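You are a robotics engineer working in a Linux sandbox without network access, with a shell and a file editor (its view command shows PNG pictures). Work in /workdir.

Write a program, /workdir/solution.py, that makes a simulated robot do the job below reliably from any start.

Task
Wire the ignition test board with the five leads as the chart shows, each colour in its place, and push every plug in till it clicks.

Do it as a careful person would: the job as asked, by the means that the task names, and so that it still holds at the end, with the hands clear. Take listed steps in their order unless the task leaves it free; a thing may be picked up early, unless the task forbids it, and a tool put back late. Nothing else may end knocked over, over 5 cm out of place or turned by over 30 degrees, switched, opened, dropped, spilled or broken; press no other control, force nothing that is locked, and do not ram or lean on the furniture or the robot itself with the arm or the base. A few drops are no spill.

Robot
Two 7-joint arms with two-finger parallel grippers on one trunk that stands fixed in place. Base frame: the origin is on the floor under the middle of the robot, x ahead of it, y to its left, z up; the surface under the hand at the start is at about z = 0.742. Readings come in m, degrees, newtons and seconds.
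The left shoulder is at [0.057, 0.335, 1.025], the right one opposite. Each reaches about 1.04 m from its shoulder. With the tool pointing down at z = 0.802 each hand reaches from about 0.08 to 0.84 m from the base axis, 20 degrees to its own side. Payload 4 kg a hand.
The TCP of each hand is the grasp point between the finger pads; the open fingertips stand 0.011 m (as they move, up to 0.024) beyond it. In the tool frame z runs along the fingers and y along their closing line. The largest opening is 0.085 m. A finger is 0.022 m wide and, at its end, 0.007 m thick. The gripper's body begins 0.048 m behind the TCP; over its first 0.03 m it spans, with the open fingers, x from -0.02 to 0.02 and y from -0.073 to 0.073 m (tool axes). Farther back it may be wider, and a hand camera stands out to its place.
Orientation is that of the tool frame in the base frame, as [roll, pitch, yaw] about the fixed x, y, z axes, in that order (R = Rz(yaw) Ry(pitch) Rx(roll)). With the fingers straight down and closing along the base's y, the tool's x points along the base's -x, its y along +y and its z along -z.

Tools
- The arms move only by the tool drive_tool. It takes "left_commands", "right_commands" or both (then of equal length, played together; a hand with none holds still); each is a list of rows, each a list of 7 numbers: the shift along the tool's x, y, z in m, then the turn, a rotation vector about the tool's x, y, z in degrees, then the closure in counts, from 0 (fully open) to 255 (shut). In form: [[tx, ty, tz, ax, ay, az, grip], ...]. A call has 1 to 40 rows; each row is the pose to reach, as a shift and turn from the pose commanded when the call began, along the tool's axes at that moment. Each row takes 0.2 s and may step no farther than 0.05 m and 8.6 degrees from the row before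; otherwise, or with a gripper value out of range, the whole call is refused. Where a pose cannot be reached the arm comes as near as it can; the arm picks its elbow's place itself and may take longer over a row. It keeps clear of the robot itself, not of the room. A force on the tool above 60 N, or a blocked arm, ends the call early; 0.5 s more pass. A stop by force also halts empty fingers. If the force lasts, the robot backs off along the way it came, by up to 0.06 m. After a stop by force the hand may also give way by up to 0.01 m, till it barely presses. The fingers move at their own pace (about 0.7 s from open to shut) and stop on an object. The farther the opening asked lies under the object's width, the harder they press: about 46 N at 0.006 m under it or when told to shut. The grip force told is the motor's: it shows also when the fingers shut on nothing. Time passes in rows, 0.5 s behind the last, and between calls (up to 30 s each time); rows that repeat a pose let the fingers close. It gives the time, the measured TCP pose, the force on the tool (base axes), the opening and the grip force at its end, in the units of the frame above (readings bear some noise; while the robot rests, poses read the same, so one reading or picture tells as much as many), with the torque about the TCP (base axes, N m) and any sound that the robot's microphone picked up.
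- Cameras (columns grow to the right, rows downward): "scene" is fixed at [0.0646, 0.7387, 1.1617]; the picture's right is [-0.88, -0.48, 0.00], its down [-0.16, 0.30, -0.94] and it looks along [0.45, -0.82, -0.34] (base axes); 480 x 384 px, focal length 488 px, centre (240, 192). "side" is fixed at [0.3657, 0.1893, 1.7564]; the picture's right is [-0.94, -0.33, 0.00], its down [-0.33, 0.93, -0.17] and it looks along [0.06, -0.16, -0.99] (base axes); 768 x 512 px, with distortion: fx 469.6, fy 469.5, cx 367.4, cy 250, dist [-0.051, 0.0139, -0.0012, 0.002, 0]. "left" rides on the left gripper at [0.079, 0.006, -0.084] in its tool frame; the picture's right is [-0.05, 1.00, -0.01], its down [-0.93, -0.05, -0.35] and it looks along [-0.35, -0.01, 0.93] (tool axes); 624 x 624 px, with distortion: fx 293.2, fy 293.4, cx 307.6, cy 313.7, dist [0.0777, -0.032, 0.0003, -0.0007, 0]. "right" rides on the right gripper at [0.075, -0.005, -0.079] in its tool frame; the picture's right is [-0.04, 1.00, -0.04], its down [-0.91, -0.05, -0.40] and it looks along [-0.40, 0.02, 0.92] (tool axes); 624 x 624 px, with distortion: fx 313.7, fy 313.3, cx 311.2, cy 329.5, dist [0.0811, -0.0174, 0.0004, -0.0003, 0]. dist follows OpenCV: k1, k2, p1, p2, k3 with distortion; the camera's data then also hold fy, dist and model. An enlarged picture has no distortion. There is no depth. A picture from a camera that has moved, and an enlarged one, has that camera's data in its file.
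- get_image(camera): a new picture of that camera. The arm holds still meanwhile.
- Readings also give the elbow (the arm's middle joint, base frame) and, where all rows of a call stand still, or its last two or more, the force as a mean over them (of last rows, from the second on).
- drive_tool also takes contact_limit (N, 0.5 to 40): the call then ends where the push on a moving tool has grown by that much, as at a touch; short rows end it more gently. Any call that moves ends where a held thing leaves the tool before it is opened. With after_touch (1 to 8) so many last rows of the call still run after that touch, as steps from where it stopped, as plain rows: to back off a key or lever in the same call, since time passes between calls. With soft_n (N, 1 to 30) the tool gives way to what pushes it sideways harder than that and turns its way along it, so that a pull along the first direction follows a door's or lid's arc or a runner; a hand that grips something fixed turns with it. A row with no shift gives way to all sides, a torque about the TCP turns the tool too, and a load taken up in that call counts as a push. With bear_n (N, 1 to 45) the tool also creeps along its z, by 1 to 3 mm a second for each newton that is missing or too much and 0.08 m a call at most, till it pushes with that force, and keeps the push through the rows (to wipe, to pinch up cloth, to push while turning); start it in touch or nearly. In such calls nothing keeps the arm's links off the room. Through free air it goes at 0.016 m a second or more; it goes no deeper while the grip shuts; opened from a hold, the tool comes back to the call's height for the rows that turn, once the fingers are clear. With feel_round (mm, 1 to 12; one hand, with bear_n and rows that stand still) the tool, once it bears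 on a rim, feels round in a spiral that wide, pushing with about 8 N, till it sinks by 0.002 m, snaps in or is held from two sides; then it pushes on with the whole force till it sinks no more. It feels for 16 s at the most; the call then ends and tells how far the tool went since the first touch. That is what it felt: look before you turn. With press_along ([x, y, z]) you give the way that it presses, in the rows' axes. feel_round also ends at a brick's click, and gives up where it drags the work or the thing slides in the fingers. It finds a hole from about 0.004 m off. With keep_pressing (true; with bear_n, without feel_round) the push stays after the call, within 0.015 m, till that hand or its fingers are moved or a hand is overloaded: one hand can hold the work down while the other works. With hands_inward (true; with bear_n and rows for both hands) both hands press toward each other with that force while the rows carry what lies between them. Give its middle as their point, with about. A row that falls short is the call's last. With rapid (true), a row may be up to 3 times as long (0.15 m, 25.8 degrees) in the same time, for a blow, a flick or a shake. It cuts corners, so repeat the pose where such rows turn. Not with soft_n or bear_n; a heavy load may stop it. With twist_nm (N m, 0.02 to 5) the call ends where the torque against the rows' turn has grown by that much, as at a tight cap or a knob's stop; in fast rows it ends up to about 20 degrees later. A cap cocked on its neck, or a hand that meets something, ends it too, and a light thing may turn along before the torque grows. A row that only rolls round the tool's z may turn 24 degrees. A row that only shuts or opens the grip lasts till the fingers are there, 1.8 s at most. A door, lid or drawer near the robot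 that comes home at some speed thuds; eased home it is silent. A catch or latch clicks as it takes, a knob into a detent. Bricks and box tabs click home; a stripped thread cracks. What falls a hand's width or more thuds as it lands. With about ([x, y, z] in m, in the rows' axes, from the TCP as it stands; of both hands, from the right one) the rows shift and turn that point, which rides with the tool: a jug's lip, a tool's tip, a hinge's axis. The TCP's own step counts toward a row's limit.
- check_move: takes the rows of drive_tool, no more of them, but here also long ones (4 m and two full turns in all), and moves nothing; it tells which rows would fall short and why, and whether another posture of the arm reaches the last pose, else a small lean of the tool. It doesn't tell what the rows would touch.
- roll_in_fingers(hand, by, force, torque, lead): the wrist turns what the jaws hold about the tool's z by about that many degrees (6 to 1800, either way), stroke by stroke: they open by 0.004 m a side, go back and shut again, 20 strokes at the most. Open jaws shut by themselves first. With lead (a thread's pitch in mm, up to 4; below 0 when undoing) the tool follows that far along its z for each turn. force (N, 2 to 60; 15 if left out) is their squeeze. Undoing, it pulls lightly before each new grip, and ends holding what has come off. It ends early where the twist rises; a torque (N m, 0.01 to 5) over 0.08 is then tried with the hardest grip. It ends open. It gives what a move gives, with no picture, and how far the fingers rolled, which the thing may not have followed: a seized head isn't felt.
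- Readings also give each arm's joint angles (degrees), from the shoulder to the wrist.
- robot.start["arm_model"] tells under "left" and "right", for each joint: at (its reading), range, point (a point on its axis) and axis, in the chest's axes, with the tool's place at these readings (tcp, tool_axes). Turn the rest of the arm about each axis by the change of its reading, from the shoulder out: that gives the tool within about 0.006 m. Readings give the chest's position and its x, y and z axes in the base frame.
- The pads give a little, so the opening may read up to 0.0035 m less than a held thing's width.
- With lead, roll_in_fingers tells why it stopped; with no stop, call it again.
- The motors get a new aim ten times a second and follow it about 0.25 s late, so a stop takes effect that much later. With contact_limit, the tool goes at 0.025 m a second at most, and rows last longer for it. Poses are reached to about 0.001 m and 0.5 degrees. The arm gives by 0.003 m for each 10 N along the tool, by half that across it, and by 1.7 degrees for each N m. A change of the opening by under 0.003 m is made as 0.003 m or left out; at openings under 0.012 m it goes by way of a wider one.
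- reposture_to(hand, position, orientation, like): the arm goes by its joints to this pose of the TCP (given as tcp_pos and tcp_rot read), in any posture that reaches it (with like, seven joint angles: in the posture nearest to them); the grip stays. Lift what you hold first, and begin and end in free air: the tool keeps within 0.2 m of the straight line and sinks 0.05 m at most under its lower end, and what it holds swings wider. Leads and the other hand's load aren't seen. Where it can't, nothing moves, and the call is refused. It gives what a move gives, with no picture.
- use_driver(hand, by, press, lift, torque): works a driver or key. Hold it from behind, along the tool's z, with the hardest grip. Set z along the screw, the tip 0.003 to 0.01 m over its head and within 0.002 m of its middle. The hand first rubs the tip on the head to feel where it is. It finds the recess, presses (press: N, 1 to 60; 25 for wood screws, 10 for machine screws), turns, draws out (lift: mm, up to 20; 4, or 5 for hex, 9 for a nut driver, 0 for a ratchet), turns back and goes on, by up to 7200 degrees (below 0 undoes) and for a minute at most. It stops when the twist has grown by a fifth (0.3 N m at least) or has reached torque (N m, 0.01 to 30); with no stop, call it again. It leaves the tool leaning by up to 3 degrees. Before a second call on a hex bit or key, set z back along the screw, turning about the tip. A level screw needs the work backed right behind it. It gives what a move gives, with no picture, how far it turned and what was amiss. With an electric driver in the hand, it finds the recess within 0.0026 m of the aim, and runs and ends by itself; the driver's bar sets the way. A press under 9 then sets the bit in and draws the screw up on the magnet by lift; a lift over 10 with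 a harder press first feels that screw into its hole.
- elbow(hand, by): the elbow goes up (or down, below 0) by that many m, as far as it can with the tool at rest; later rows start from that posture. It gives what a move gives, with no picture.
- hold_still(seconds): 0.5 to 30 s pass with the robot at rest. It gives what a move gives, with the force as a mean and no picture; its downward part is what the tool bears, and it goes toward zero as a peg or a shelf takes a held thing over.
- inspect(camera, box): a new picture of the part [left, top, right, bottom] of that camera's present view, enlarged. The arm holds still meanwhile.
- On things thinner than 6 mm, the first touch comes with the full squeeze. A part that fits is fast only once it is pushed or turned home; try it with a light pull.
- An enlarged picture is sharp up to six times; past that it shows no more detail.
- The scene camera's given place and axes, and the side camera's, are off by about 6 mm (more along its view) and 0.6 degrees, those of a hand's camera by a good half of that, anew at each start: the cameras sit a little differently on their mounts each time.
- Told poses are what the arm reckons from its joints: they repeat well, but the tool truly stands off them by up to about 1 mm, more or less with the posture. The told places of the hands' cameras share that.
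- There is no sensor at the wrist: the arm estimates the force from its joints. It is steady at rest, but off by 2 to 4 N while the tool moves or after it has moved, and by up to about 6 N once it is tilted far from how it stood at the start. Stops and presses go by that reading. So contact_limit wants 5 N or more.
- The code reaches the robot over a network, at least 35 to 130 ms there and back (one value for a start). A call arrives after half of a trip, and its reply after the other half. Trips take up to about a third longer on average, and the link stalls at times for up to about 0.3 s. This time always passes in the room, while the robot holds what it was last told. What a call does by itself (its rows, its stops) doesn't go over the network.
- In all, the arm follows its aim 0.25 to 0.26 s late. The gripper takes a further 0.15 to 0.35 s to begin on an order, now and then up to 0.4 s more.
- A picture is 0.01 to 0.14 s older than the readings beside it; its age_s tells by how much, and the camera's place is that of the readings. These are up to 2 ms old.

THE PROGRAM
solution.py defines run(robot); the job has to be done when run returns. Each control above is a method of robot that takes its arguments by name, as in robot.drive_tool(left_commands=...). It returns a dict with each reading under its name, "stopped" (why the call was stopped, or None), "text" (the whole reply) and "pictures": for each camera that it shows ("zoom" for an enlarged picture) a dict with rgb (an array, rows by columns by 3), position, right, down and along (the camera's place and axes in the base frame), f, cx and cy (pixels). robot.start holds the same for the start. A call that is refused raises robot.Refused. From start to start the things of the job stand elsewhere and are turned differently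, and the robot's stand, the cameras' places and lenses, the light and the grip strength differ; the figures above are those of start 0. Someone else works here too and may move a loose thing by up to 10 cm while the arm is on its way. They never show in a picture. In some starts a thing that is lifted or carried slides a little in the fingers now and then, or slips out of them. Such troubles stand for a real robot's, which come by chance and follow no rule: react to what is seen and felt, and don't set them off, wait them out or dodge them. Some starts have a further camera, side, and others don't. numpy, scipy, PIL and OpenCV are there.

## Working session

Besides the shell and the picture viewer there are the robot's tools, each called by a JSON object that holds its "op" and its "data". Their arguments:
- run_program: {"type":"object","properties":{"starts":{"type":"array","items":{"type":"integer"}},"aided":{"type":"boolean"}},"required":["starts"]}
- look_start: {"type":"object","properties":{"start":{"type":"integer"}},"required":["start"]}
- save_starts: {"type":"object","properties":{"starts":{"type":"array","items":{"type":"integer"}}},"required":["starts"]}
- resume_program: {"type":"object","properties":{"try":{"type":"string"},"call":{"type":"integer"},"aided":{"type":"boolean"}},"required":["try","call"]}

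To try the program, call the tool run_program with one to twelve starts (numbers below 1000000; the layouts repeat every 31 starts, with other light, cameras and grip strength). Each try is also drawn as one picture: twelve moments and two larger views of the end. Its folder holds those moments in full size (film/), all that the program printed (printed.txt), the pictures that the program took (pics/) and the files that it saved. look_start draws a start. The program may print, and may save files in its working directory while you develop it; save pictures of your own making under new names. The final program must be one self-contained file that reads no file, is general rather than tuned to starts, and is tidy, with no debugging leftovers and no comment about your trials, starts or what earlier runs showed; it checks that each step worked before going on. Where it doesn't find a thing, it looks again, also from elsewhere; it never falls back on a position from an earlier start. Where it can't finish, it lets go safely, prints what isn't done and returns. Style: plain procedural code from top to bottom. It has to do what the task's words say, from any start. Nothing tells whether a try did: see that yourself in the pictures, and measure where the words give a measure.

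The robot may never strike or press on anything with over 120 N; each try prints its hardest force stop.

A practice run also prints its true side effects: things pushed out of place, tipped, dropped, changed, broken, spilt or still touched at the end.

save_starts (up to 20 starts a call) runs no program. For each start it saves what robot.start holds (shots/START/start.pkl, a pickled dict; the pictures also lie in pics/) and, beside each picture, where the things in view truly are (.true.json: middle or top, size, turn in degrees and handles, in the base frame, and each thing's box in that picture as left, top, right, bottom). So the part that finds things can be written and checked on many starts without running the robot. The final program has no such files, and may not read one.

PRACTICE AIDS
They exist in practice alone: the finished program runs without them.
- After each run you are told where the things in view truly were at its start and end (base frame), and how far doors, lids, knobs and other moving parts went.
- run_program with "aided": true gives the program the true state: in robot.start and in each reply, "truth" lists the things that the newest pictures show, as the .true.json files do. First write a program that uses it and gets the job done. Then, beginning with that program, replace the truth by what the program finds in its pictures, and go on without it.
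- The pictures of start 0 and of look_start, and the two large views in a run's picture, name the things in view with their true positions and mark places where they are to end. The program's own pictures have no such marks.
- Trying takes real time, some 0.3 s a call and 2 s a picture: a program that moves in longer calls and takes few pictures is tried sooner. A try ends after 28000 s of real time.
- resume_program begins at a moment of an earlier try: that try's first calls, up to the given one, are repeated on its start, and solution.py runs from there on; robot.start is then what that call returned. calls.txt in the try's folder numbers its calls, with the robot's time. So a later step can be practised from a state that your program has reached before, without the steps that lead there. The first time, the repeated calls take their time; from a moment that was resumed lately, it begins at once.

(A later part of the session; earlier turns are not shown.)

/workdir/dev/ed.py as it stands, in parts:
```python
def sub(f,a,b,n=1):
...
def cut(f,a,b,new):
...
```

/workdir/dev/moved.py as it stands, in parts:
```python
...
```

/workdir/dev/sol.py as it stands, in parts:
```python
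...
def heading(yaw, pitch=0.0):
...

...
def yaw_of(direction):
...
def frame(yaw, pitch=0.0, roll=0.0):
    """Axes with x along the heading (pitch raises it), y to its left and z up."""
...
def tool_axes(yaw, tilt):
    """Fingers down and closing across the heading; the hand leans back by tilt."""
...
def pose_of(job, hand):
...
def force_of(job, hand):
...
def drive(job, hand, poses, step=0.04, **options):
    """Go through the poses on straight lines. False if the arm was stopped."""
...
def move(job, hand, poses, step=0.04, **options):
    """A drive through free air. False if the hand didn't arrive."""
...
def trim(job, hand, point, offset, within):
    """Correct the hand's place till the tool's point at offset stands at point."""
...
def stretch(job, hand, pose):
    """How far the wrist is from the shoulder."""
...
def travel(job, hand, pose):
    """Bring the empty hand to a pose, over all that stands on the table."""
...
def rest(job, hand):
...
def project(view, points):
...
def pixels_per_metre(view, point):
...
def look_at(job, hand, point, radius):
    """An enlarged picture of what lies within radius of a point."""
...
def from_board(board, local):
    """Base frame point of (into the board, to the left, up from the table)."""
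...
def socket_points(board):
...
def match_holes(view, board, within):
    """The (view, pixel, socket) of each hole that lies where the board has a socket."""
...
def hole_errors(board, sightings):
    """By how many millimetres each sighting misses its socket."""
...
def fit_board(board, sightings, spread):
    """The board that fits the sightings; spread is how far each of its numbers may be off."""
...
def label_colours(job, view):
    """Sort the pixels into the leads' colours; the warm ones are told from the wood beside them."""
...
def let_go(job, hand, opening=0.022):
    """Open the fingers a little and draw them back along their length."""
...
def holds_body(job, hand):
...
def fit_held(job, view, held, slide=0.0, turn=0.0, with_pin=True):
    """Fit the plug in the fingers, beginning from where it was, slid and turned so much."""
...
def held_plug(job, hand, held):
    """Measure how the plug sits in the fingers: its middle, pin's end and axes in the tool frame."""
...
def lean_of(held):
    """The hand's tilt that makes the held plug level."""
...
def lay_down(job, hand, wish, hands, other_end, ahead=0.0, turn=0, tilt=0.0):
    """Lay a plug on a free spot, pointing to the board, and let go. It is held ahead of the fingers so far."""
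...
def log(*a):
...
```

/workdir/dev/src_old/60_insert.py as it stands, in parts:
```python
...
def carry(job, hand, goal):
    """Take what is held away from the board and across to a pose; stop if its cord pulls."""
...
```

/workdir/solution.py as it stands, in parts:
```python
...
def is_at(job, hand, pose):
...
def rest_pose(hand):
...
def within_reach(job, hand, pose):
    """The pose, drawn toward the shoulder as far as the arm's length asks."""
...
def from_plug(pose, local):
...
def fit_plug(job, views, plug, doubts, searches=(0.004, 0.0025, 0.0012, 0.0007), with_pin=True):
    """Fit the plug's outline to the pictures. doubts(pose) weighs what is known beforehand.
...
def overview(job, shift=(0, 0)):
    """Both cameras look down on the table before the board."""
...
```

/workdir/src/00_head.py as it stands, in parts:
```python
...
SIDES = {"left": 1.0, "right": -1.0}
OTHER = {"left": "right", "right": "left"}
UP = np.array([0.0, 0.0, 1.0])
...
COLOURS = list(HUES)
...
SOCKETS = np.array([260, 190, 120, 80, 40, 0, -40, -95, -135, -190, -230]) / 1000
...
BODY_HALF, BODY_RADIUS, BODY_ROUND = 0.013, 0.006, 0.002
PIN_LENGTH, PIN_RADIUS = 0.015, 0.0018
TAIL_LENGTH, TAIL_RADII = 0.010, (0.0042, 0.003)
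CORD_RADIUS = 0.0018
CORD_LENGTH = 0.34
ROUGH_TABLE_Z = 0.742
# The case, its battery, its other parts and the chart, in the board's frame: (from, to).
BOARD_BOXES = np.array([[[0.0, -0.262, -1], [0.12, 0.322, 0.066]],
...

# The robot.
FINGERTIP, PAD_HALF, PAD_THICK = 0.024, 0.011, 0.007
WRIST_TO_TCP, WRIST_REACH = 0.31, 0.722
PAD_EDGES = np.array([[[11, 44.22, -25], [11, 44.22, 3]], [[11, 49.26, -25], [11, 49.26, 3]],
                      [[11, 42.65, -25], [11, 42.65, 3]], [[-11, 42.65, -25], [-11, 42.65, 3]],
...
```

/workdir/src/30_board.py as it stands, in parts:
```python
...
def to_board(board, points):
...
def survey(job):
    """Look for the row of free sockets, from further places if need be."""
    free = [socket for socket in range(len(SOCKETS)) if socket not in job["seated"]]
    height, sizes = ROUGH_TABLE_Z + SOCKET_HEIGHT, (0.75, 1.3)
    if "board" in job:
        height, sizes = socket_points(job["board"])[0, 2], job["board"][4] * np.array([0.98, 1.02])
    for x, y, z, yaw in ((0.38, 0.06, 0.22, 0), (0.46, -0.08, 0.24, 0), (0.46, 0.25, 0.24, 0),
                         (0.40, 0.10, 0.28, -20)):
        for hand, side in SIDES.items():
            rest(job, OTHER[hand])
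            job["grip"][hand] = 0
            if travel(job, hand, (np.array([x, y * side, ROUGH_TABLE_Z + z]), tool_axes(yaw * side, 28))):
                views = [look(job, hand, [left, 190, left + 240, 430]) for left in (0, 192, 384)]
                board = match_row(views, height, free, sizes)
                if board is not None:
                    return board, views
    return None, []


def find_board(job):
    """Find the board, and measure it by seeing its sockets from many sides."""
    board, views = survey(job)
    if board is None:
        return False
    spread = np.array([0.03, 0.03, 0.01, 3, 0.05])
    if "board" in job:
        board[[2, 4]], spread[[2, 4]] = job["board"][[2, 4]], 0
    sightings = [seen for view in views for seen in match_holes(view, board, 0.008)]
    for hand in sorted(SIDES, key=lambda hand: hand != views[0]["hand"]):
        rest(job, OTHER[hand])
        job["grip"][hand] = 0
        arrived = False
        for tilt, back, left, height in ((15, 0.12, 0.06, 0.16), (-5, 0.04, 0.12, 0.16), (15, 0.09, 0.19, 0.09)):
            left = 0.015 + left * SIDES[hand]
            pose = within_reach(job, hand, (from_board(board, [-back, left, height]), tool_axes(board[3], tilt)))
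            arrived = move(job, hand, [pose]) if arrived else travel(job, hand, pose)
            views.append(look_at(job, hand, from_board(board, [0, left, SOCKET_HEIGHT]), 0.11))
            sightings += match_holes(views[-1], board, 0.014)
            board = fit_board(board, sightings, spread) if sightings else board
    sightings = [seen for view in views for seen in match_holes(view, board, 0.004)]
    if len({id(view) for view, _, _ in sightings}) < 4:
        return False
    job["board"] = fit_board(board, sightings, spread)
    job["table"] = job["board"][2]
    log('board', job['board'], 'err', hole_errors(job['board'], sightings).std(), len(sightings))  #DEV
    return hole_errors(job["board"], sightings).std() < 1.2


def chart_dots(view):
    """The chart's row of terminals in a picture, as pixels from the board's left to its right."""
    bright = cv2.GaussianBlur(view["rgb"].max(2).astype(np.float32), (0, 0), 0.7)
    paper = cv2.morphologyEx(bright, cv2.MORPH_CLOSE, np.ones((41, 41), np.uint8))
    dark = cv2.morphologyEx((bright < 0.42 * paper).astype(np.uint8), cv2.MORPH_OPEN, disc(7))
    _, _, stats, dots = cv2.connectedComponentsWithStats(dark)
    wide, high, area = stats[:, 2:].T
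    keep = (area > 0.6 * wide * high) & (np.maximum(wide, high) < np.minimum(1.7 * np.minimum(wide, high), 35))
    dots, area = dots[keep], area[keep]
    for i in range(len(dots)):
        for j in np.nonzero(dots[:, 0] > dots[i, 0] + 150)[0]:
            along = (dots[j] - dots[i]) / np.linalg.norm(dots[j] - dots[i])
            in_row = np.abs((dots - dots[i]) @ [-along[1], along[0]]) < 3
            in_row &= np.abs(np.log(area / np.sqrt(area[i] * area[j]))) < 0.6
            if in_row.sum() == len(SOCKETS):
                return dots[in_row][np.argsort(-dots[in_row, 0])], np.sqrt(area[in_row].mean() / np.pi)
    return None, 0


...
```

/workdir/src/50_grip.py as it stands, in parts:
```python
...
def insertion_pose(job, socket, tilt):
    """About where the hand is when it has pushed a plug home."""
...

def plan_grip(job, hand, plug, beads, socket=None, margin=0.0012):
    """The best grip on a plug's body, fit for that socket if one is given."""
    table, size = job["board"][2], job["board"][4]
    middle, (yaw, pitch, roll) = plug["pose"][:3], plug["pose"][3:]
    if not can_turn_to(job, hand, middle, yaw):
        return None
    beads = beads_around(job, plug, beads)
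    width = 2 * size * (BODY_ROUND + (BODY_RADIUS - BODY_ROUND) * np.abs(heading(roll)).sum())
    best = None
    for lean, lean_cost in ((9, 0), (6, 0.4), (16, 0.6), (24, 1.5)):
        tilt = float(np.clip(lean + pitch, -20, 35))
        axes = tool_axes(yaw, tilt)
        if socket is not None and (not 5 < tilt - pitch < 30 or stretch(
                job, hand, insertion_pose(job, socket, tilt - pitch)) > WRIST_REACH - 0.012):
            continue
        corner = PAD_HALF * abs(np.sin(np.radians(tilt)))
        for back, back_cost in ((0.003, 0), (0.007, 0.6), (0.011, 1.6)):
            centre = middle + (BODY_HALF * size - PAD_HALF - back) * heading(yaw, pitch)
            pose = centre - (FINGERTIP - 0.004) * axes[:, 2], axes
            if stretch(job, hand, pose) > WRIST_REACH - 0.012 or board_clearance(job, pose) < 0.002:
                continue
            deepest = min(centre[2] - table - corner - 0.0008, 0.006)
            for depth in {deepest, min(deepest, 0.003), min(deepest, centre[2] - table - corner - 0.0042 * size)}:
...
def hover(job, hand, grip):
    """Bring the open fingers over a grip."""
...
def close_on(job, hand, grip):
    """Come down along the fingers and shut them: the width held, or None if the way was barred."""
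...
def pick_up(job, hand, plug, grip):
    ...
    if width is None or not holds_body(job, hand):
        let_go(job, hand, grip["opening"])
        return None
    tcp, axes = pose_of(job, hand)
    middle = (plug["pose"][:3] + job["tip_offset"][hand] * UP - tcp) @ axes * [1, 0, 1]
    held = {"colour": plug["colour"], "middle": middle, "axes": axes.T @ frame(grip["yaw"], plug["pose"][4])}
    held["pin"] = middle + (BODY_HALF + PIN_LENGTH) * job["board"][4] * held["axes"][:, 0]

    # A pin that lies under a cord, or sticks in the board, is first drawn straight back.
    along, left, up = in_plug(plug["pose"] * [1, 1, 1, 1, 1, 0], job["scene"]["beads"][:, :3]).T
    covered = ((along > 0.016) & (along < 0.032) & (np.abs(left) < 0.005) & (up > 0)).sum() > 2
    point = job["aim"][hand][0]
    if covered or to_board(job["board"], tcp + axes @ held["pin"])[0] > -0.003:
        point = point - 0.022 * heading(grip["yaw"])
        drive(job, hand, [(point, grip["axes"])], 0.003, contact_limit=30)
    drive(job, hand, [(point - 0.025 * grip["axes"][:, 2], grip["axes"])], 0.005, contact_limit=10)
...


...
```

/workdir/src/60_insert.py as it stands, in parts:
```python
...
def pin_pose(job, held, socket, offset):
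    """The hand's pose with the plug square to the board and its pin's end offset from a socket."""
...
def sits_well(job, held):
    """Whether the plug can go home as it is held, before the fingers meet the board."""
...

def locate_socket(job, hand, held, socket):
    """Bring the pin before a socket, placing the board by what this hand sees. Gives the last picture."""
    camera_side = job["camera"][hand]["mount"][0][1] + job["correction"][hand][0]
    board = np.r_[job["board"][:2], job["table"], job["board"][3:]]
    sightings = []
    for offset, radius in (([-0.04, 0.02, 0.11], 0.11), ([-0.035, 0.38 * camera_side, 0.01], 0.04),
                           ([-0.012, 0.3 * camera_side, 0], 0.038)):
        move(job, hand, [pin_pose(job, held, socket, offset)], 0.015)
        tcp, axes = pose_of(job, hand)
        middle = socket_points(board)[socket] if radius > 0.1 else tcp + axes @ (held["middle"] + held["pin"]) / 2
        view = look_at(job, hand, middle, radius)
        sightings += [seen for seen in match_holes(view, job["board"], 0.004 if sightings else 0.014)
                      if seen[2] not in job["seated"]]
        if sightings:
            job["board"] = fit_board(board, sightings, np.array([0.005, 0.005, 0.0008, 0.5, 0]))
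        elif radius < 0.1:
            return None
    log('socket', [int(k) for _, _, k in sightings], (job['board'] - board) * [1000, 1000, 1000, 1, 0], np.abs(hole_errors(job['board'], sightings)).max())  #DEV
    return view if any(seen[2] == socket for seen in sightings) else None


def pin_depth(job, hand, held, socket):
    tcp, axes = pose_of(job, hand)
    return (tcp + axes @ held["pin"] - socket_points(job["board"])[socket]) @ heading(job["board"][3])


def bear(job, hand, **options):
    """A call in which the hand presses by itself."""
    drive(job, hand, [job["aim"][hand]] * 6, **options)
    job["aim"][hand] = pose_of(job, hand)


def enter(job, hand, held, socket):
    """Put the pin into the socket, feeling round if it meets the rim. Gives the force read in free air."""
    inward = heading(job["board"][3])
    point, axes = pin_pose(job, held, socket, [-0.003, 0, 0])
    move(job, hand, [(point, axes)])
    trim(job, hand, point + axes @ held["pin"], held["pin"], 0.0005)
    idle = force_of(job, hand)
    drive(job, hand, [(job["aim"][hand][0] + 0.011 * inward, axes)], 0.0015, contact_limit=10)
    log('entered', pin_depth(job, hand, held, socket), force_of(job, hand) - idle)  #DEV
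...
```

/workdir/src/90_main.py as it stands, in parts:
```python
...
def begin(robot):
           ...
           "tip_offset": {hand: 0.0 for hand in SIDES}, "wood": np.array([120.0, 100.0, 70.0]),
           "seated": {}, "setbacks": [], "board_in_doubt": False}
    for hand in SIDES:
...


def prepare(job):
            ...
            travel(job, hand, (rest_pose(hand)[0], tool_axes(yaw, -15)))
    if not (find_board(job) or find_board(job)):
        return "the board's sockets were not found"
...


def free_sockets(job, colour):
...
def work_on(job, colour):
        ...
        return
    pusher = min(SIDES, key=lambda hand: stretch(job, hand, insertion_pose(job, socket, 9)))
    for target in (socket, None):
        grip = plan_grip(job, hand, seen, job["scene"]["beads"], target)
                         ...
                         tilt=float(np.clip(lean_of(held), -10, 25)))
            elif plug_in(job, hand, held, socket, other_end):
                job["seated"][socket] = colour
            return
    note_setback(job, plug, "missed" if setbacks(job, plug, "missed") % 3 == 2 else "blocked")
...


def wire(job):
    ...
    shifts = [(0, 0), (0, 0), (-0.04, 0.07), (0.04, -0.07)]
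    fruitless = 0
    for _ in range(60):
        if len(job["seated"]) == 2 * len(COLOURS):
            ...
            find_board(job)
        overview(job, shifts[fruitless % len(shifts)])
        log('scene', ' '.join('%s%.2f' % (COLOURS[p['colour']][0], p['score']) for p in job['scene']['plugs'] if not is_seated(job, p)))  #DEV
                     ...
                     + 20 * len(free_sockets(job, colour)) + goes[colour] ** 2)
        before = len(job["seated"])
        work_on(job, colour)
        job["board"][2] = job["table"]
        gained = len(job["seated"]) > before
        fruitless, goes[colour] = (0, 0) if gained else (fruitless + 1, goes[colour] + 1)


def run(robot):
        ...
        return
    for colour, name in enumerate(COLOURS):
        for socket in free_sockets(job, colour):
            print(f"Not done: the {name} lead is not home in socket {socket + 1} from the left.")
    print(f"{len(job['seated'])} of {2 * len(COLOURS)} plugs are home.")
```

```bash
cd /workdir && cat dev/ed.py && grep "seat" runs/009_start0/log.txt | cut -c1-120 && cp -r src dev/src_v2 && python3 - <<'E'
import sys; sys.path.insert(0,'dev')
from ed import *
s=open('src/00_head.py').read()
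a=s.index('# The case, its battery'); b=s.index('\n# The robot.')
s=s[:a]+'''# The case, the five parts on it and the chart, in the board's frame: (from, to).
BOARD_BOXES = np.array([[[0, -265, -900], [120, 316, 66]], [[46, -264, -900], [112, -156, 160]],
                        [[60, -135, -900], [100, -95, 100]], [[42, -3, -900], [107, 83, 93]],
                        [[68, 163, -900], [92, 217, 93]], [[41, 240, -900], [100, 283, 118]],
                        [[170, -250, -900], [400, 350, 320]]]) / 1000
'''+s[b:]
s=s.replace('CORD_LENGTH = 0.34\n','')
open('src/00_head.py','w').write(s)

s=open('src/60_insert.py').read()
a=s.index('def locate_socket')
s=s[:a]+'''def locate_socket(job, hand, held, socket):
    """Bring the pin before a socket, placing the board by what this hand sees. Gives the last picture."""
    camera_side = job["camera"][hand]["mount"][0][1] + job["correction"][hand][0]
    board = np.r_[job["board"][:2], job["table"], job["board"][3:]]
    sightings = []
    for offset, radius in (([-0.04, 0.02, 0.11], 0.11), ([-0.035, 0.38 * camera_side, 0.01], 0.04),
                           ([-0.012, 0.3 * camera_side, 0], 0.038)):
        caution = {} if sightings or radius > 0.1 else {"contact_limit": 6}
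        move(job, hand, [pin_pose(job, held, socket, offset)], 0.015, **caution)
        tcp, axes = pose_of(job, hand)
        middle = socket_points(board)[socket] if radius > 0.1 else tcp + axes @ (held["middle"] + held["pin"]) / 2
        view = look_at(job, hand, middle, radius)
        sightings += [seen for seen in match_holes(view, job["board"], 0.004 if sightings else 0.008)
                      if seen[2] not in job["seated"]]
        if sightings:
            job["board"] = fit_board(board, sightings, np.array([0.005, 0.005, 0.0008, 0.5, 0]))
        elif radius < 0.1:
            return None
    log('socket', [int(k) for _, _, k in sightings], (job['board'] - board) * [1000, 1000, 1000, 1, 0], np.abs(hole_errors(job['board'], sightings)).max())  #DEV
    return view if any(seen[2] == socket for seen in sightings) else None


def holding_poses(job, hand, socket):
    """Poses in which this hand's shut fingers stand on the bare top of the case, beside a socket."""
    board = job["board"]
    case, *parts = BOARD_BOXES * board[4]
    for apart in (0.115, 0.135, 0.16, 0.20):
        left = SOCKETS[socket] * board[4] + apart * SIDES[hand]
        into = min([0.06] + [low[0] for low, high in parts if low[1] - 0.03 < left < high[1] + 0.03]) - 0.017
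        spot = from_board(board, [into, left, case[1, 2]])
        inward = max(30, SIDES[hand] * (board[3] - yaw_of(spot - job["shoulder"][hand])))
        for tilt in (14, 22, 30, 38, 46):
            axes = tool_axes(board[3] - inward * SIDES[hand], tilt)
            point = spot - FINGERTIP * axes[:, 2] + PAD_HALF * np.sin(np.radians(tilt)) * UP
            if stretch(job, hand, (point + 0.03 * UP, axes)) < WRIST_REACH - 0.02:
                if case[0, 1] + 0.01 < left < case[1, 1] - 0.01:
                    yield point, axes
                break


def hold_board(job, hand, socket):
    """Hold the board down with this hand. Gives the pose in which it touched, or None."""
    job["grip"][hand] = 255
    for point, axes in holding_poses(job, hand, socket):
        if travel(job, hand, (point + 0.012 * UP, axes)):
            if drive(job, hand, [(point - 0.008 * UP, axes)], 0.002, contact_limit=6):
                return None
            touch = pose_of(job, hand)[0], axes
            press_board(job, hand, touch, 12)
            return touch
    return None


def press_board(job, hand, touch, pull):
    """From its touch on, the hand presses down and draws the board toward the robot with that force."""
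    wanted = 37 * UP + pull * heading(job["board"][3])
    for _ in range(4):
        lack = wanted - force_of(job, hand)
        if np.linalg.norm(lack) < 4 or np.linalg.norm(pose_of(job, hand)[0] - touch[0]) > 0.007:
            break
        lead = job["aim"][hand][0] - lack / ARM_STIFFNESS - touch[0]
        lead *= min(0.038 / np.linalg.norm(lead), 1)
        if not drive(job, hand, [(touch[0] + lead, touch[1])], 0.004):
            break
    log('holding', force_of(job, hand) @ frame(job['board'][3]), (job['aim'][hand][0] - touch[0]) @ frame(job['board'][3]) * 1000, (pose_of(job, hand)[0] - touch[0]) @ frame(job['board'][3]) * 1000)  #DEV


def pin_depth(job, hand, pin, socket):
    tcp, axes = pose_of(job, hand)
    return (tcp + axes @ pin - socket_points(job["board"])[socket]) @ heading(job["board"][3])


def clicked(job):
    return "snap" in job["heard"] or "click" in job["heard"]


def ease_off(job, hand, force):
    """Lessen the push on the plug to about this force."""
    inward = heading(job["board"][3])
    point, axes = job["aim"][hand]
    excess = (point - pose_of(job, hand)[0]) @ inward - force / ARM_STIFFNESS
    if excess > 0.001:
        drive(job, hand, [(point - excess * inward, axes)], 0.004)


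def feel_for_hole(job, hand, pin):
    """Feel round on the socket's rim till the pin sinks in, then set the plug square again."""
    ease_off(job, hand, 4)
    square = job["aim"][hand][1]
    drive(job, hand, [job["aim"][hand]] * 6, bear_n=9, feel_round=4,
          press_along=(heading(job["board"][3]) @ square).tolist())
    tcp, axes = job["aim"][hand] = pose_of(job, hand)
    drive(job, hand, [(tcp + (axes - square) @ pin, square)])


def push(job, hand, pin, socket, idle):
    """Push on stroke by stroke, rocking a tight plug a little, till it clicks or goes no farther."""
    inward, across, _ = frame(job["board"][3]).T
    for _ in range(16):
        force, depth, home = (idle - force_of(job, hand)) @ inward, pin_depth(job, hand, pin, socket), clicked(job)
        log('push %.1f' % (depth * 1000), np.round((force_of(job, hand) - idle) @ frame(job['board'][3]), 1))  #DEV
        if force > (18 if home else 46 if depth > PAST_RIM else 24) or depth > PIN_LENGTH + 0.003:
            return
        point, axes = job["aim"][hand]
        stroke = []
        for pitch in (0, 1.5, 3, 1.5, 0, -1.5, 0.25) if force > 19 else (0.25,):
            turned = Rotation.from_rotvec(-pitch * across, degrees=True).as_matrix() @ axes
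            stroke.append((point + (axes - turned) @ pin + 0.0027 * inward + 0.0003 * UP, turned))
        if not drive(job, hand, stroke, 0.0015) or home:
            return


def push_home(job, hand, pin, socket):
    """Push the pin into the socket before it, the other hand holding the board. True if it clicked."""
    helper, inward = OTHER[hand], heading(job["board"][3])
    job["heard"] = ""
    touch = hold_board(job, helper, socket)
    outside = pin_depth(job, hand, pin, socket) < 0
    if outside:
        trim(job, hand, socket_points(job["board"])[socket] - 0.003 * inward, pin, 0.0005)
    idle = force_of(job, hand)
    point, axes = job["aim"][hand]
    drive(job, hand, [(point + 0.011 * inward, axes)], 0.0015, contact_limit=10)
    log('entered', pin_depth(job, hand, pin, socket), force_of(job, hand) - idle)  #DEV
    for least in (0.0025, PAST_RIM):
        if outside and pin_depth(job, hand, pin, socket) < least:
            feel_for_hole(job, hand, pin)
            log('felt', pin_depth(job, hand, pin, socket))  #DEV
        if touch:
            press_board(job, helper, touch, 25)
        push(job, hand, pin, socket, idle)
        if clicked(job) or pin_depth(job, hand, pin, socket) > PAST_RIM:
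            break
    if touch:
        ease_off(job, hand, 7)
        drive(job, helper, [touch, (touch[0] + 0.01 * UP, touch[1])], 0.006)
    ease_off(job, hand, 1)
    rest(job, helper)
    job["board_in_doubt"] |= pin_depth(job, hand, pin, socket) > PIN_LENGTH + 0.003
    return clicked(job)


def plug_in(job, hand, held, socket, other_end):
    """Take the held plug to a socket and push it in, or else lay it down. The hand ends empty."""
    standoff = [-0.085, 0, 0.035]
    arrived = carry(job, hand, pin_pose(job, held, socket, standoff), other_end)
    for _ in range(3):
        seen = arrived and held_plug(job, hand, held)
        if not seen or not sits_well(job, seen):
            break
        held = seen
        view = locate_socket(job, hand, held, socket)
        if view is None:
            job["board_in_doubt"] = True
            break
        seen = fit_held(job, label_colours(job, view), held, with_pin=False)
        tcp, axes = view["tool"]
        slid = np.linalg.norm(np.diff(project(view, tcp + [held["pin"], seen["pin"]] @ axes.T), axis=0))
        log('slid', slid / pixels_per_metre(view, tcp + axes @ held["pin"]), seen['support'], lean_of(seen))  #DEV
        if holds_body(job, hand) and slid < 0.0012 * pixels_per_metre(view, tcp + axes @ held["pin"]):
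            move(job, hand, [pin_pose(job, held, socket, [-0.003, 0, 0])])
            home = push_home(job, hand, held["pin"], socket)
            look_at(job, hand, socket_points(job["board"])[socket], 0.03)  #DEV
            point, axes = job["aim"][hand]
            way_out = [(point - 0.025 * heading(job["board"][3]), axes)]
            if (home or pin_depth(job, hand, held["pin"], socket) > PAST_RIM
                    or not drive(job, hand, way_out, 0.003, contact_limit=8)):
                let_go(job, hand)
                job["seated"][socket] = held["colour"]
                job["seats_in_doubt"] |= not home
                return
        arrived = move(job, hand, [pin_pose(job, held, socket, standoff)], 0.015)
    if job["reading"][hand + "_width"] > 0.001:
        lay_down(job, hand, pin_pose(job, held, socket, standoff)[0], [hand], other_end,
                 tilt=float(np.clip(lean_of(held), -10, 25)))
    else:
        let_go(job, hand)
'''
open('src/60_insert.py','w').write(s)
E
```

```text
def sub(f,a,b,n=1):
    f='/workdir/src/'+f; s=open(f).read(); assert a in s,(f,a); open(f,'w').write(s.replace(a,b,n))
def cut(f,a,b,new):
    f='/workdir/src/'+f; s=open(f).read(); i=s.index(a); j=s.index(b,i) if b else len(s); open(f,'w').write(s[:i]+new+s[j:])
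[616] seat 2 [1.6741 0.1701 0.1934] [-12.6012   1.5247  -1.6755] 0.9651
[617] seat 0 [1.8265 0.0887 0.0941] [-13.2442   0.8469   6.7233] 0.9326
[618] seat 3 [1.5877 0.2321 0.121 ] [-12.6938   1.3456  -8.3332] 0.9655
[619] seat 1 [2.0041 0.1405 0.0977] [-12.9145   0.9355  -1.8676] 0.9659
[624] seat 8 [-0.1472 -0.1132  0.1813] [-12.5635   1.3991  -0.2975] 0.9651
[625] seat 10 [-0.4747  0.0606  0.1197] [-12.387    1.2235  -5.6934] 0.9341
[626] seat 7 [0.0779 0.0015 0.1524] [-13.3216   1.0369   1.5676] 0.9540
[627] seat 6 [-0.6549 -0.1222  0.1042] [-13.3642   0.8674   4.4543] 0.9551
[628] seat 5 [ 0.5453 -0.1521  0.0488] [-13.153    0.8555  10.6452] 0.9231
[629] seat 9 [-0.2122 -0.1558  0.0876] [-12.2996   1.0457  -5.496 ] 0.9551
```

```bash
cd /workdir && cat >> src/60_insert.py <<'E'


def press_in(job, socket, middle):
    """Push again on a plug that stands out of its socket, holding its body or, in turn, its tail."""
    board, hand = job["board"], pusher_for(job, socket)
    inward = heading(board[3])
    job["presses"][socket] += 1
    back = 0.004 if job["presses"][socket] % 2 else BODY_HALF * board[4] + PAD_HALF + 0.002
    rest(job, OTHER[hand])
    for tilt in (5, 14, 24):
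        grip = {"tip": middle - back * inward - 0.007 * UP, "axes": tool_axes(board[3], tilt), "opening": 0.022}
        if hover(job, hand, grip):
            if (close_on(job, hand, grip) or 0) > 0.003:
                tcp, axes = pose_of(job, hand)
                pin = (middle + (BODY_HALF + PIN_LENGTH) * board[4] * inward - tcp) @ axes
                if push_home(job, hand, pin, socket):
                    job["home"].add(socket)
            let_go(job, hand)
            return


def seated_plug(job, hand, socket):
    """The middle of the plug in a socket as this hand's camera sees it, or None."""
    board = job["board"]
    inward = heading(board[3])
    middle = socket_points(board)[socket] - BODY_HALF * board[4] * inward
    view = label_colours(job, look_at(job, hand, middle, 0.04))

    def doubts(pose):
        return np.r_[(pose[:3] - middle) @ frame(board[3]) / [0.01, 0.003, 0.0003],
                     (pose[3:] - [board[3], 0, 0]) / [2, 1, 20]]

    guesses = [{"colour": job["seated"][socket], "pose": np.r_[middle + depth * inward, board[3], 0, 0]}
               for depth in (0, -0.006, 0.006)]
    best = max((fit_plug(job, [view], guess, doubts, with_pin=False) for guess in guesses),
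               key=lambda fit: fit["support"])
    log('seat', socket, (best['pose'][:3] - middle) @ frame(board[3]) * 1000, best['pose'][3:], best['support'])  #DEV
    return best["pose"][:3] if best["support"] > 0.3 else None


def check_seats(job):
    """Look at each plug in the board, and press on those that stand out of the row."""
    board = job["board"]
    middles = {}
    for hand, side in SIDES.items():
        rest(job, OTHER[hand])
        job["grip"][hand] = 0
        pose = from_board(board, [-0.06, 0.02 + 0.135 * side, 0.18]), tool_axes(board[3], 8)
        travel(job, hand, within_reach(job, hand, pose))
        for socket in job["seated"]:
            if (SOCKETS[socket] - 0.02) * side > 0:
                middles[socket] = seated_plug(job, hand, socket)
    gaps = {socket: -to_board(board, middle)[0] - BODY_HALF * board[4]
            for socket, middle in middles.items() if middle is not None}
    job["seated"] = {socket: job["seated"][socket] for socket in gaps}

    def misses(line):
        return np.r_[[gaps[socket] - np.polyval(line, SOCKETS[socket]) for socket in job["home"] & set(gaps)],
                     line / [20, 4]] / 0.001

    row = least_squares(misses, [0, 0], loss="soft_l1").x
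    job["home"] = {socket for socket, gap in gaps.items()
                   if gap - np.polyval(row, SOCKETS[socket]) < (0.0035 if socket in job["home"] else 0.002)
                   and (socket in job["home"] or job["presses"][socket])}
    for socket in unlatched(job):
        press_in(job, socket, middles[socket])


def unlatched(job):
    """The sockets whose plugs are in, but still want pressing."""
    return [socket for socket in job["seated"] if socket not in job["home"] and job["presses"][socket] < 4]
E
python3 - <<'E'
import sys; sys.path.insert(0,'dev')
from ed import *
sub('60_insert.py','''                job["seats_in_doubt"] |= not home
''','''                if home:
                    job["home"].add(socket)
''')
sub('00_head.py','''TAIL_LENGTH, TAIL''','''PAST_RIM = 0.0045
TAIL_LENGTH, TAIL''')
sub('00_head.py','''PAD_EDGES =''','''ARM_STIFFNESS = 1800
PAD_EDGES =''')
sub('50_grip.py','''def plan_grip(job''','''def can_push(job, hand, socket, tilt):
    """Whether this hand reaches a socket and leaves the other hand room to hold the board."""
    return (SOCKETS[socket] * SIDES[hand] > -0.125
            and stretch(job, hand, insertion_pose(job, socket, tilt)) < WRIST_REACH - 0.022)


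def pusher_for(job, socket):
    return min(SIDES, key=lambda hand: stretch(job, hand, insertion_pose(job, socket, 9))
               - can_push(job, hand, socket, 24))


def plan_grip(job''')
sub('50_grip.py','''        if socket is not None and (not 5 < tilt - pitch < 30 or stretch(
                job, hand, insertion_pose(job, socket, tilt - pitch)) > WRIST_REACH - 0.012):
''','''        if socket is not None and not (5 < tilt - pitch < 30 and can_push(job, hand, socket, tilt - pitch)):
''')
sub('50_grip.py','''    # A pin that lies under a cord, or sticks in the board, is first drawn straight back.''','''    # A pin that lies under a cord is first drawn straight back.''')
sub('50_grip.py','''    if covered or to_board(job["board"], tcp + axes @ held["pin"])[0] > -0.003:''','''    if covered:''')
sub('50_grip.py','''0.003, contact_limit=30)''','''0.003, contact_limit=8)''')
cut('30_board.py','def find_board','    sightings = [seen for view in views for seen in match_holes(view, board, 0.008)]','''def measure_board(job, board, views):
    """Measure a roughly known board by seeing its sockets from many sides. False if they don't fit."""
    spread = np.array([0.03, 0.03, 0.01, 3, 0.05])
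    if "board" in job:
        board, spread[[2, 4]] = np.r_[board[:2], job["table"], board[3], job["board"][4]], 0
''')
cut('30_board.py','''    sightings = [seen for view in views for seen in match_holes(view, board, 0.004)]''','def chart_dots','''    sightings = [seen for view in views for seen in match_holes(view, board, 0.004) if seen[2] not in job["seated"]]
    if (len({id(view) for view, _, _ in sightings}) < (2 if "board" in job else 4)
            or len({socket for _, _, socket in sightings}) < 0.65 * (len(SOCKETS) - len(job["seated"]))):
        return False
    board = fit_board(board, sightings, spread)
    log('board', board, 'err', hole_errors(board, sightings).std(), len(sightings))  #DEV
    if hole_errors(board, sightings).std() > 1.2:
        return False
    job["board"], job["table"] = board, board[2]
    return True


def find_board(job):
    """Look for the board where it last stood, then all over the table."""
    job["board_in_doubt"] = False
    if "board" in job and measure_board(job, job["board"], []):
        return True
    return any(measure_board(job, board, views) for board, views in survey(job))


''')
sub('30_board.py','''sorted(SIDES, key=lambda hand: hand != views[0]["hand"])''','''sorted(SIDES, key=lambda hand: is_at(job, hand, rest_pose(hand)))''')
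sub('30_board.py','''    """Look for the row of free sockets, from further places if need be."""''','''    """Look for the row of free sockets from one place after another. Yields (board, views)."""''')
sub('30_board.py','''                    return board, views
    return None, []
''','''                    yield board, views
''')
sub('90_main.py','''"seated": {}, "setbacks"''','''"seated": {}, "home": set(), "presses": [0] * len(SOCKETS), "setbacks"''')
sub('90_main.py','''if not (find_board(job) or find_board(job)):''','''if not find_board(job):''')
sub('90_main.py','''    pusher = min(SIDES, key=lambda hand: stretch(job, hand, insertion_pose(job, socket, 9)))
''','''    pin = from_plug(seen["pose"], [BODY_HALF + PIN_LENGTH / 2, 0, 0])
    for own in free_sockets(job, colour):
        if np.linalg.norm(pin - socket_points(job["board"])[own]) < 0.012:
            job["seated"][own] = colour
            return
    pusher = pusher_for(job, socket)
''')
sub('90_main.py','''            elif plug_in(job, hand, held, socket, other_end):
                job["seated"][socket] = colour
''','''            else:
                plug_in(job, hand, held, socket, other_end)
''')
cut('90_main.py','''    fruitless = 0
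''','''        overview(job, shifts''','''    fruitless = most = 0
    for _ in range(60):
        if job["board_in_doubt"]:
            find_board(job)
        if unlatched(job) or len(job["seated"]) == 2 * len(COLOURS):
            check_seats(job)
        if unlatched(job):
            continue
        unfinished = [colour for colour in range(len(COLOURS)) if free_sockets(job, colour)]
        if not unfinished or fruitless > 15:
            return
''')
sub('90_main.py','''        before = len(job["seated"])
''','')
sub('90_main.py','''        gained = len(job["seated"]) > before
        fruitless, goes[colour] = (0, 0) if gained else (fruitless + 1, goes[colour] + 1)
''','''        fruitless, goes[colour] = (0, 0) if len(job["seated"]) > most else (fruitless + 1, goes[colour] + 1)
        most = max(len(job["seated"]), most)
''')
sub('90_main.py','''    for colour, name in enumerate(COLOURS):
        for socket in free_sockets(job, colour):
            print(f"Not done: the {name} lead is not home in socket {socket + 1} from the left.")
    print(f"{len(job['seated'])} of''','''    for colour, sockets in job["chart"].items():
        for socket in set(sockets) - job["home"]:
            print(f"Not done: the {colour} lead is not home in socket {socket + 1} from the left.")
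    print(f"{len(job['home'])} of''')
E
cat t/lim.py; sed -i 's/16/26/' t/lim.py; ./test.sh t/lim.py; python3 -m pyflakes solution.py 2>&1 | head
```

```text
_work = work_on
def work_on(job, colour):
    _DBG['n'] = _DBG.get('n', 0) + 1
    if _DBG['n'] > LIMIT: raise StopIteration
    _work(job, colour)
_wire = wire
def wire(job):
    try: _wire(job)
    except StopIteration: log('LIMIT')
LIMIT = 16
python3.13: No module named pyflakes
```

{"op": "run_program", "data": {"starts": [7,8], "aided": true}}

```text
start 7: the program ran to its end; ended at 1814 s after 1222 calls; force stops 0; side effects: none; picture: runs/021_start7/film.png
truly, at the start (base frame, m): red lead middle [0.402, 0.039, 0.734]; red plug middle [0.512, 0.069, 0.737], turned -109.0 degrees; red plug middle [0.503, -0.037, 0.737], turned -133.0 degrees; orange lead middle [0.427, -0.271, 0.734]; orange plug middle [0.506, -0.182, 0.737], turned -66.0 degrees; orange plug middle [0.553, -0.265, 0.737], turned -71.0 degrees; green lead middle [0.384, 0.237, 0.734]; green plug middle [0.496, 0.208, 0.737], turned -127.0 degrees; green plug middle [0.456, 0.138, 0.737], turned -147.0 degrees; blue lead middle [0.373, -0.152, 0.734]; blue plug middle [0.458, -0.088, 0.737], turned -87.0 degrees; blue plug middle [0.487, -0.119, 0.737], turned -79.0 degrees; yellow lead middle [0.319, 0.078, 0.734]; yellow plug middle [0.438, 0.117, 0.737], turned -114.0 degrees; yellow plug middle [0.408, -0.027, 0.737], turned -119.0 degrees; dowel sleeve middle [0.418, 0.423, 0.749], turned -48.0 degrees
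truly, at the end (base frame, m): red lead middle [0.664, -0.21, 0.743]; red plug middle [0.766, -0.214, 0.761], turned -75.0 degrees; red plug middle [0.742, -0.124, 0.761], turned -75.0 degrees; orange lead middle [0.621, -0.084, 0.744]; orange plug middle [0.732, -0.086, 0.761], turned -75.0 degrees; orange plug middle [0.719, -0.034, 0.761], turned -75.0 degrees; green lead middle [0.656, -0.115, 0.761]; green plug middle [0.709, 0.004, 0.761], turned -75.0 degrees; green plug middle [0.755, -0.176, 0.761], turned 105.0 degrees; blue lead middle [0.571, 0.099, 0.743]; blue plug middle [0.662, 0.183, 0.761], turned -75.0 degrees; blue plug middle [0.689, 0.079, 0.761], turned -76.0 degrees; yellow lead middle [0.555, 0.152, 0.743]; yellow plug middle [0.64, 0.248, 0.761], turned -75.0 degrees; yellow plug middle [0.678, 0.117, 0.761], turned -75.0 degrees; dowel sleeve middle [0.418, 0.423, 0.749], turned -48.0 degrees
Not done: the yellow lead is not home in socket 1 from the left.
9 of 10 plugs are home.

start 8: the program ran to its end; ended at 1955 s after 1407 calls; force stops 1, the hardest at 60 N; side effects: none; picture: runs/021_start8/film.png
truly, at the start (base frame, m): red lead middle [0.337, -0.037, 0.752]; red plug middle [0.456, -0.072, 0.755], turned -131.0 degrees; red plug middle [0.405, -0.066, 0.755], turned -47.0 degrees; orange lead middle [0.353, -0.276, 0.752]; orange plug middle [0.456, -0.319, 0.755], turned -126.0 degrees; orange plug middle [0.452, -0.336, 0.755], turned -110.0 degrees; green lead middle [0.422, 0.215, 0.752]; green plug middle [0.528, 0.215, 0.755], turned -135.0 degrees; green plug middle [0.519, 0.13, 0.755], turned -125.0 degrees; blue lead middle [0.338, -0.139, 0.752]; blue plug middle [0.428, -0.118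, 0.755], turned -98.0 degrees; blue plug middle [0.467, -0.153, 0.755], turned -101.0 degrees; yellow lead middle [0.385, 0.102, 0.752]; yellow plug middle [0.475, 0.061, 0.755], turned -154.0 degrees; yellow plug middle [0.465, 0.001, 0.755], turned -127.0 degrees; ignition test board middle [0.617, -0.048, 0.826], turned -97.0 degrees
truly, at the end (base frame, m): red lead middle [0.54, -0.295, 0.762]; red plug middle [0.617, -0.209, 0.778], turned -81.0 degrees; red plug middle [0.634, -0.299, 0.778], turned -81.0 degrees; orange lead middle [0.503, -0.15, 0.768]; orange plug middle [0.606, -0.117, 0.778], turned -112.0 degrees; orange plug middle [0.614, -0.17, 0.778], turned -81.0 degrees; green lead middle [0.543, -0.197, 0.772]; green plug middle [0.599, -0.079, 0.778], turned -81.0 degrees; green plug middle [0.625, -0.261, 0.778], turned 99.0 degrees; blue lead middle [0.479, 0.032, 0.764]; blue plug middle [0.57, 0.103, 0.778], turned -81.0 degrees; blue plug middle [0.587, -0.002, 0.778], turned -81.0 degrees; yellow lead middle [0.463, 0.083, 0.76]; yellow plug middle [0.56, 0.17, 0.778], turned -81.0 degrees; yellow plug middle [0.58, 0.036, 0.778], turned -81.0 degrees; long head nut middle [0.489, 0.406, 0.772], turned -133.0 degrees
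Not done: the red lead is not home in socket 9 from the left.
Not done: the green lead is not home in socket 10 from the left.
8 of 10 plugs are home.
```

```bash
cd /workdir && cat > dev/push.py <<'E'
import sys,re
for d in sys.argv[1:]:
    out='';head=''
    for l in open(d+'/log.txt'):
        m=re.match(r'\[(\d+)\] push (\S+) \[\s*(\S+)\s+(\S+)\s+([-\d.]+)',l)
        if m: out+=' %s:%.0f'%(m[2],-float(m[3])); last=m
        elif 'heard' in l and out: out+=' *'
        elif out and 'stop' in l: out+=' STOP'
        elif out: print(last[1],head,'|',' '.join(out.split()[-6:]),'fz',last[5]); out='';head='  again'
        if 'TAKE' in l: head=l.split()[-2]+l.split()[-1][0]
        if '] holding' in l: head=head.split(' H')[0]+' H'+','.join('%.0f'%float(x) for x in re.findall(r'-?\d+\.?\d*',l)[1:10] )
E
python3 dev/push.py runs/021_start7 runs/021_start8; python3 dev/moved.py runs/021*
```

```text
96 8r H-0,0,-1,-7,0,-20,-7,0,-21 | 7.4:1 10.4:-2 12.6:-0 15.9:0 19.0:0 fz -3.5
203 8r H-1,-1,-0,-2,0,0,-2,0,0 | 9.2:11 10.0:16 11.0:19 13.1:19 17.3:18 19.4:18 fz 5.2
254   again H-0,-1,-1,-2,1,0,-2,1,0 | 11.7:0 11.7:7 11.6:14 * 12.6:22 fz 6.5
311 10r H-1,-1,1,-2,1,-0,-2,1,-0 | 8.6:13 9.1:17 10.3:20 11.5:26 * 14.7:23 fz 3.9
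375 7r H-1,-1,-1,-21,-0,-32,-6,-2,1 | 6.4:9 7.1:14 7.7:18 9.4:21 * 11.6:19 fz 4.1
473 6r H21,-1,29,-24,0,-30,-2,0,0 | 8.2:12 8.2:16 10.0:18 9.9:26 * 14.4:22 fz 5.6
551 5l H20,1,29,-21,3,-32,-4,-0,0 | 8.0:18 9.3:19 9.6:23 10.0:25 * 13.6:25 fz 4.5
684 9r H1,-1,-1,-2,-0,0,-2,-0,0 | 11.9:27 12.2:27 12.6:28 12.9:30 * 13.0:30 fz 10.7
744 0l H1,1,-1,-4,-1,0,-4,-1,0 | 8.6:11 8.9:14 12.1:13 14.1:16 17.2:16 20.3:14 fz 2.
810   again H1,2,1,-4,-1,0,-4,-1,0 | 8.6:10 8.6:14 10.3:16 13.3:16 15.6:16 18.2:15 fz 4.
872   again H3,3,-2,-4,-1,0,-4,-1,0 | 7.0:14 8.6:15 11.3:15 13.7:17 15.9:18 18.9:16 fz 5.6
935   again H0,3,-1,-4,-1,-0,-4,-1,-0 | 8.8:14 9.5:16 12.9:14 15.8:15 18.0:16 20.4:18 fz 4.
1006   again H2,1,-1,-5,-1,-0,-5,-1,-0 | 11.8:39 11.9:42 12.2:44 12.2:43 15.6:44 15.9:44 fz 12.6
1065 2l H-0,3,-2,-2,-0,0,-2,-0,0 | 7.5:12 8.6:15 8.6:18 9.9:20 * 12.8:21 fz 4.7
1130 1l H-0,1,-2,-4,-0,0,-4,-0,0 | 8.6:15 9.9:18 9.9:23 11.9:22 * 14.7:22 fz 5.2
1196 3l H21,1,29,-21,4,-31,-4,-0,-0 | 8.6:19 10.1:21 10.3:25 10.7:28 * 14.3:27 fz 7.2
109 8r H5,2,7,-21,2,-32,-4,1,0 | 7.7:13 8.1:17 10.1:18 13.3:18 15.4:18 18.3:18 fz 6.8
165   again H6,0,7,-20,1,-32,-3,0,1 | 9.4:12 9.4:17 11.0:18 13.8:18 15.9:20 19.5:16 fz 1.8
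220   again H2,1,5,-21,1,-32,-4,-0,0 | 9.5:11 9.8:15 12.4:15 14.4:17 17.3:18 20.0:17 fz 3.5
274   again H3,1,6,-21,1,-32,-4,0,0 | 9.8:13 9.8:18 13.2:19 15.9:17 17.7:19 20.8:16 fz 1.1
333   again H4,0,6,-21,0,-32,-4,-0,0 | 10.1:12 10.1:16 11.6:18 15.0:17 17.2:19 19.7:18 fz 5.1
442 10r H-1,1,2,-2,1,0,-2,1,0 | 7.5:7 8.2:10 10.8:9 13.4:9 16.4:9 18.9:11 fz 1.3
499   again H17,0,29,-24,0,-29,-4,1,-0 | 9.2:9 9.2:14 9.9:18 11.8:18 * 14.3:18 fz 5.1
557 2l H24,1,36,-21,-1,-30,-2,-0,0 | 7.2:11 7.9:15 8.1:18 9.9:20 * 12.3:18 fz 4.9
616 0l H22,0,34,-21,0,-32,-2,-1,0 | 8.8:17 9.1:20 10.1:23 10.5:27 * 14.4:24 fz 5.6
679 3l H23,0,37,-21,-0,-31,-2,-0,0 | 9.7:23 10.3:24 10.9:30 11.3:34 * 15.0:33 fz 6.4
737 1l H23,1,36,-20,-1,-30,-1,-1,0 | 8.0:12 8.4:16 9.1:20 12.1:19 * 14.4:19 fz 2.1
806 5l H3,-1,11,-9,-0,-19,-4,-1,-10 | 8.6:15 9.1:19 10.5:20 12.9:21 * 14.6:22 fz 5.3
951 9r H0,1,1,-3,1,0,-3,1,0 | 7.7:9 9.9:10 12.2:9 15.3:10 17.0:11 20.3:10 fz 1.9
998   again H-2,2,2,-3,1,0,-3,1,0 | 17.1:0 17.1:5 17.1:11 19.7:11 fz 3.5
1062   again H18,-0,29,-24,-0,-29,-3,1,0 | 9.1:24 9.4:29 10.3:31 13.0:32 15.5:30 18.9:31 fz 4.8
1119   again H-1,1,1,-3,1,0,-3,1,0 | 11.9:0 12.0:5 12.1:11 14.0:13 15.8:13 19.7:12 fz 1.9
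1178   again H-2,1,1,-3,1,0,-3,1,0 | 10.8:6 10.8:12 13.1:13 15.2:14 17.9:13 20.6:14 fz 2.6
1316 7r H22,0,33,-24,1,-30,-2,1,0 | 8.0:18 9.1:21 9.5:24 9.9:30 * 14.0:27 fz 5.8
1379 6r H21,1,34,-24,2,-29,-2,1,1 | 8.1:11 9.3:13 9.5:16 11.2:18 * 14.1:19 fz 6.9
021_start7 1222 ['100 ignition test board 88']
021_start8 1407 ['285 ignition test board 6']
```

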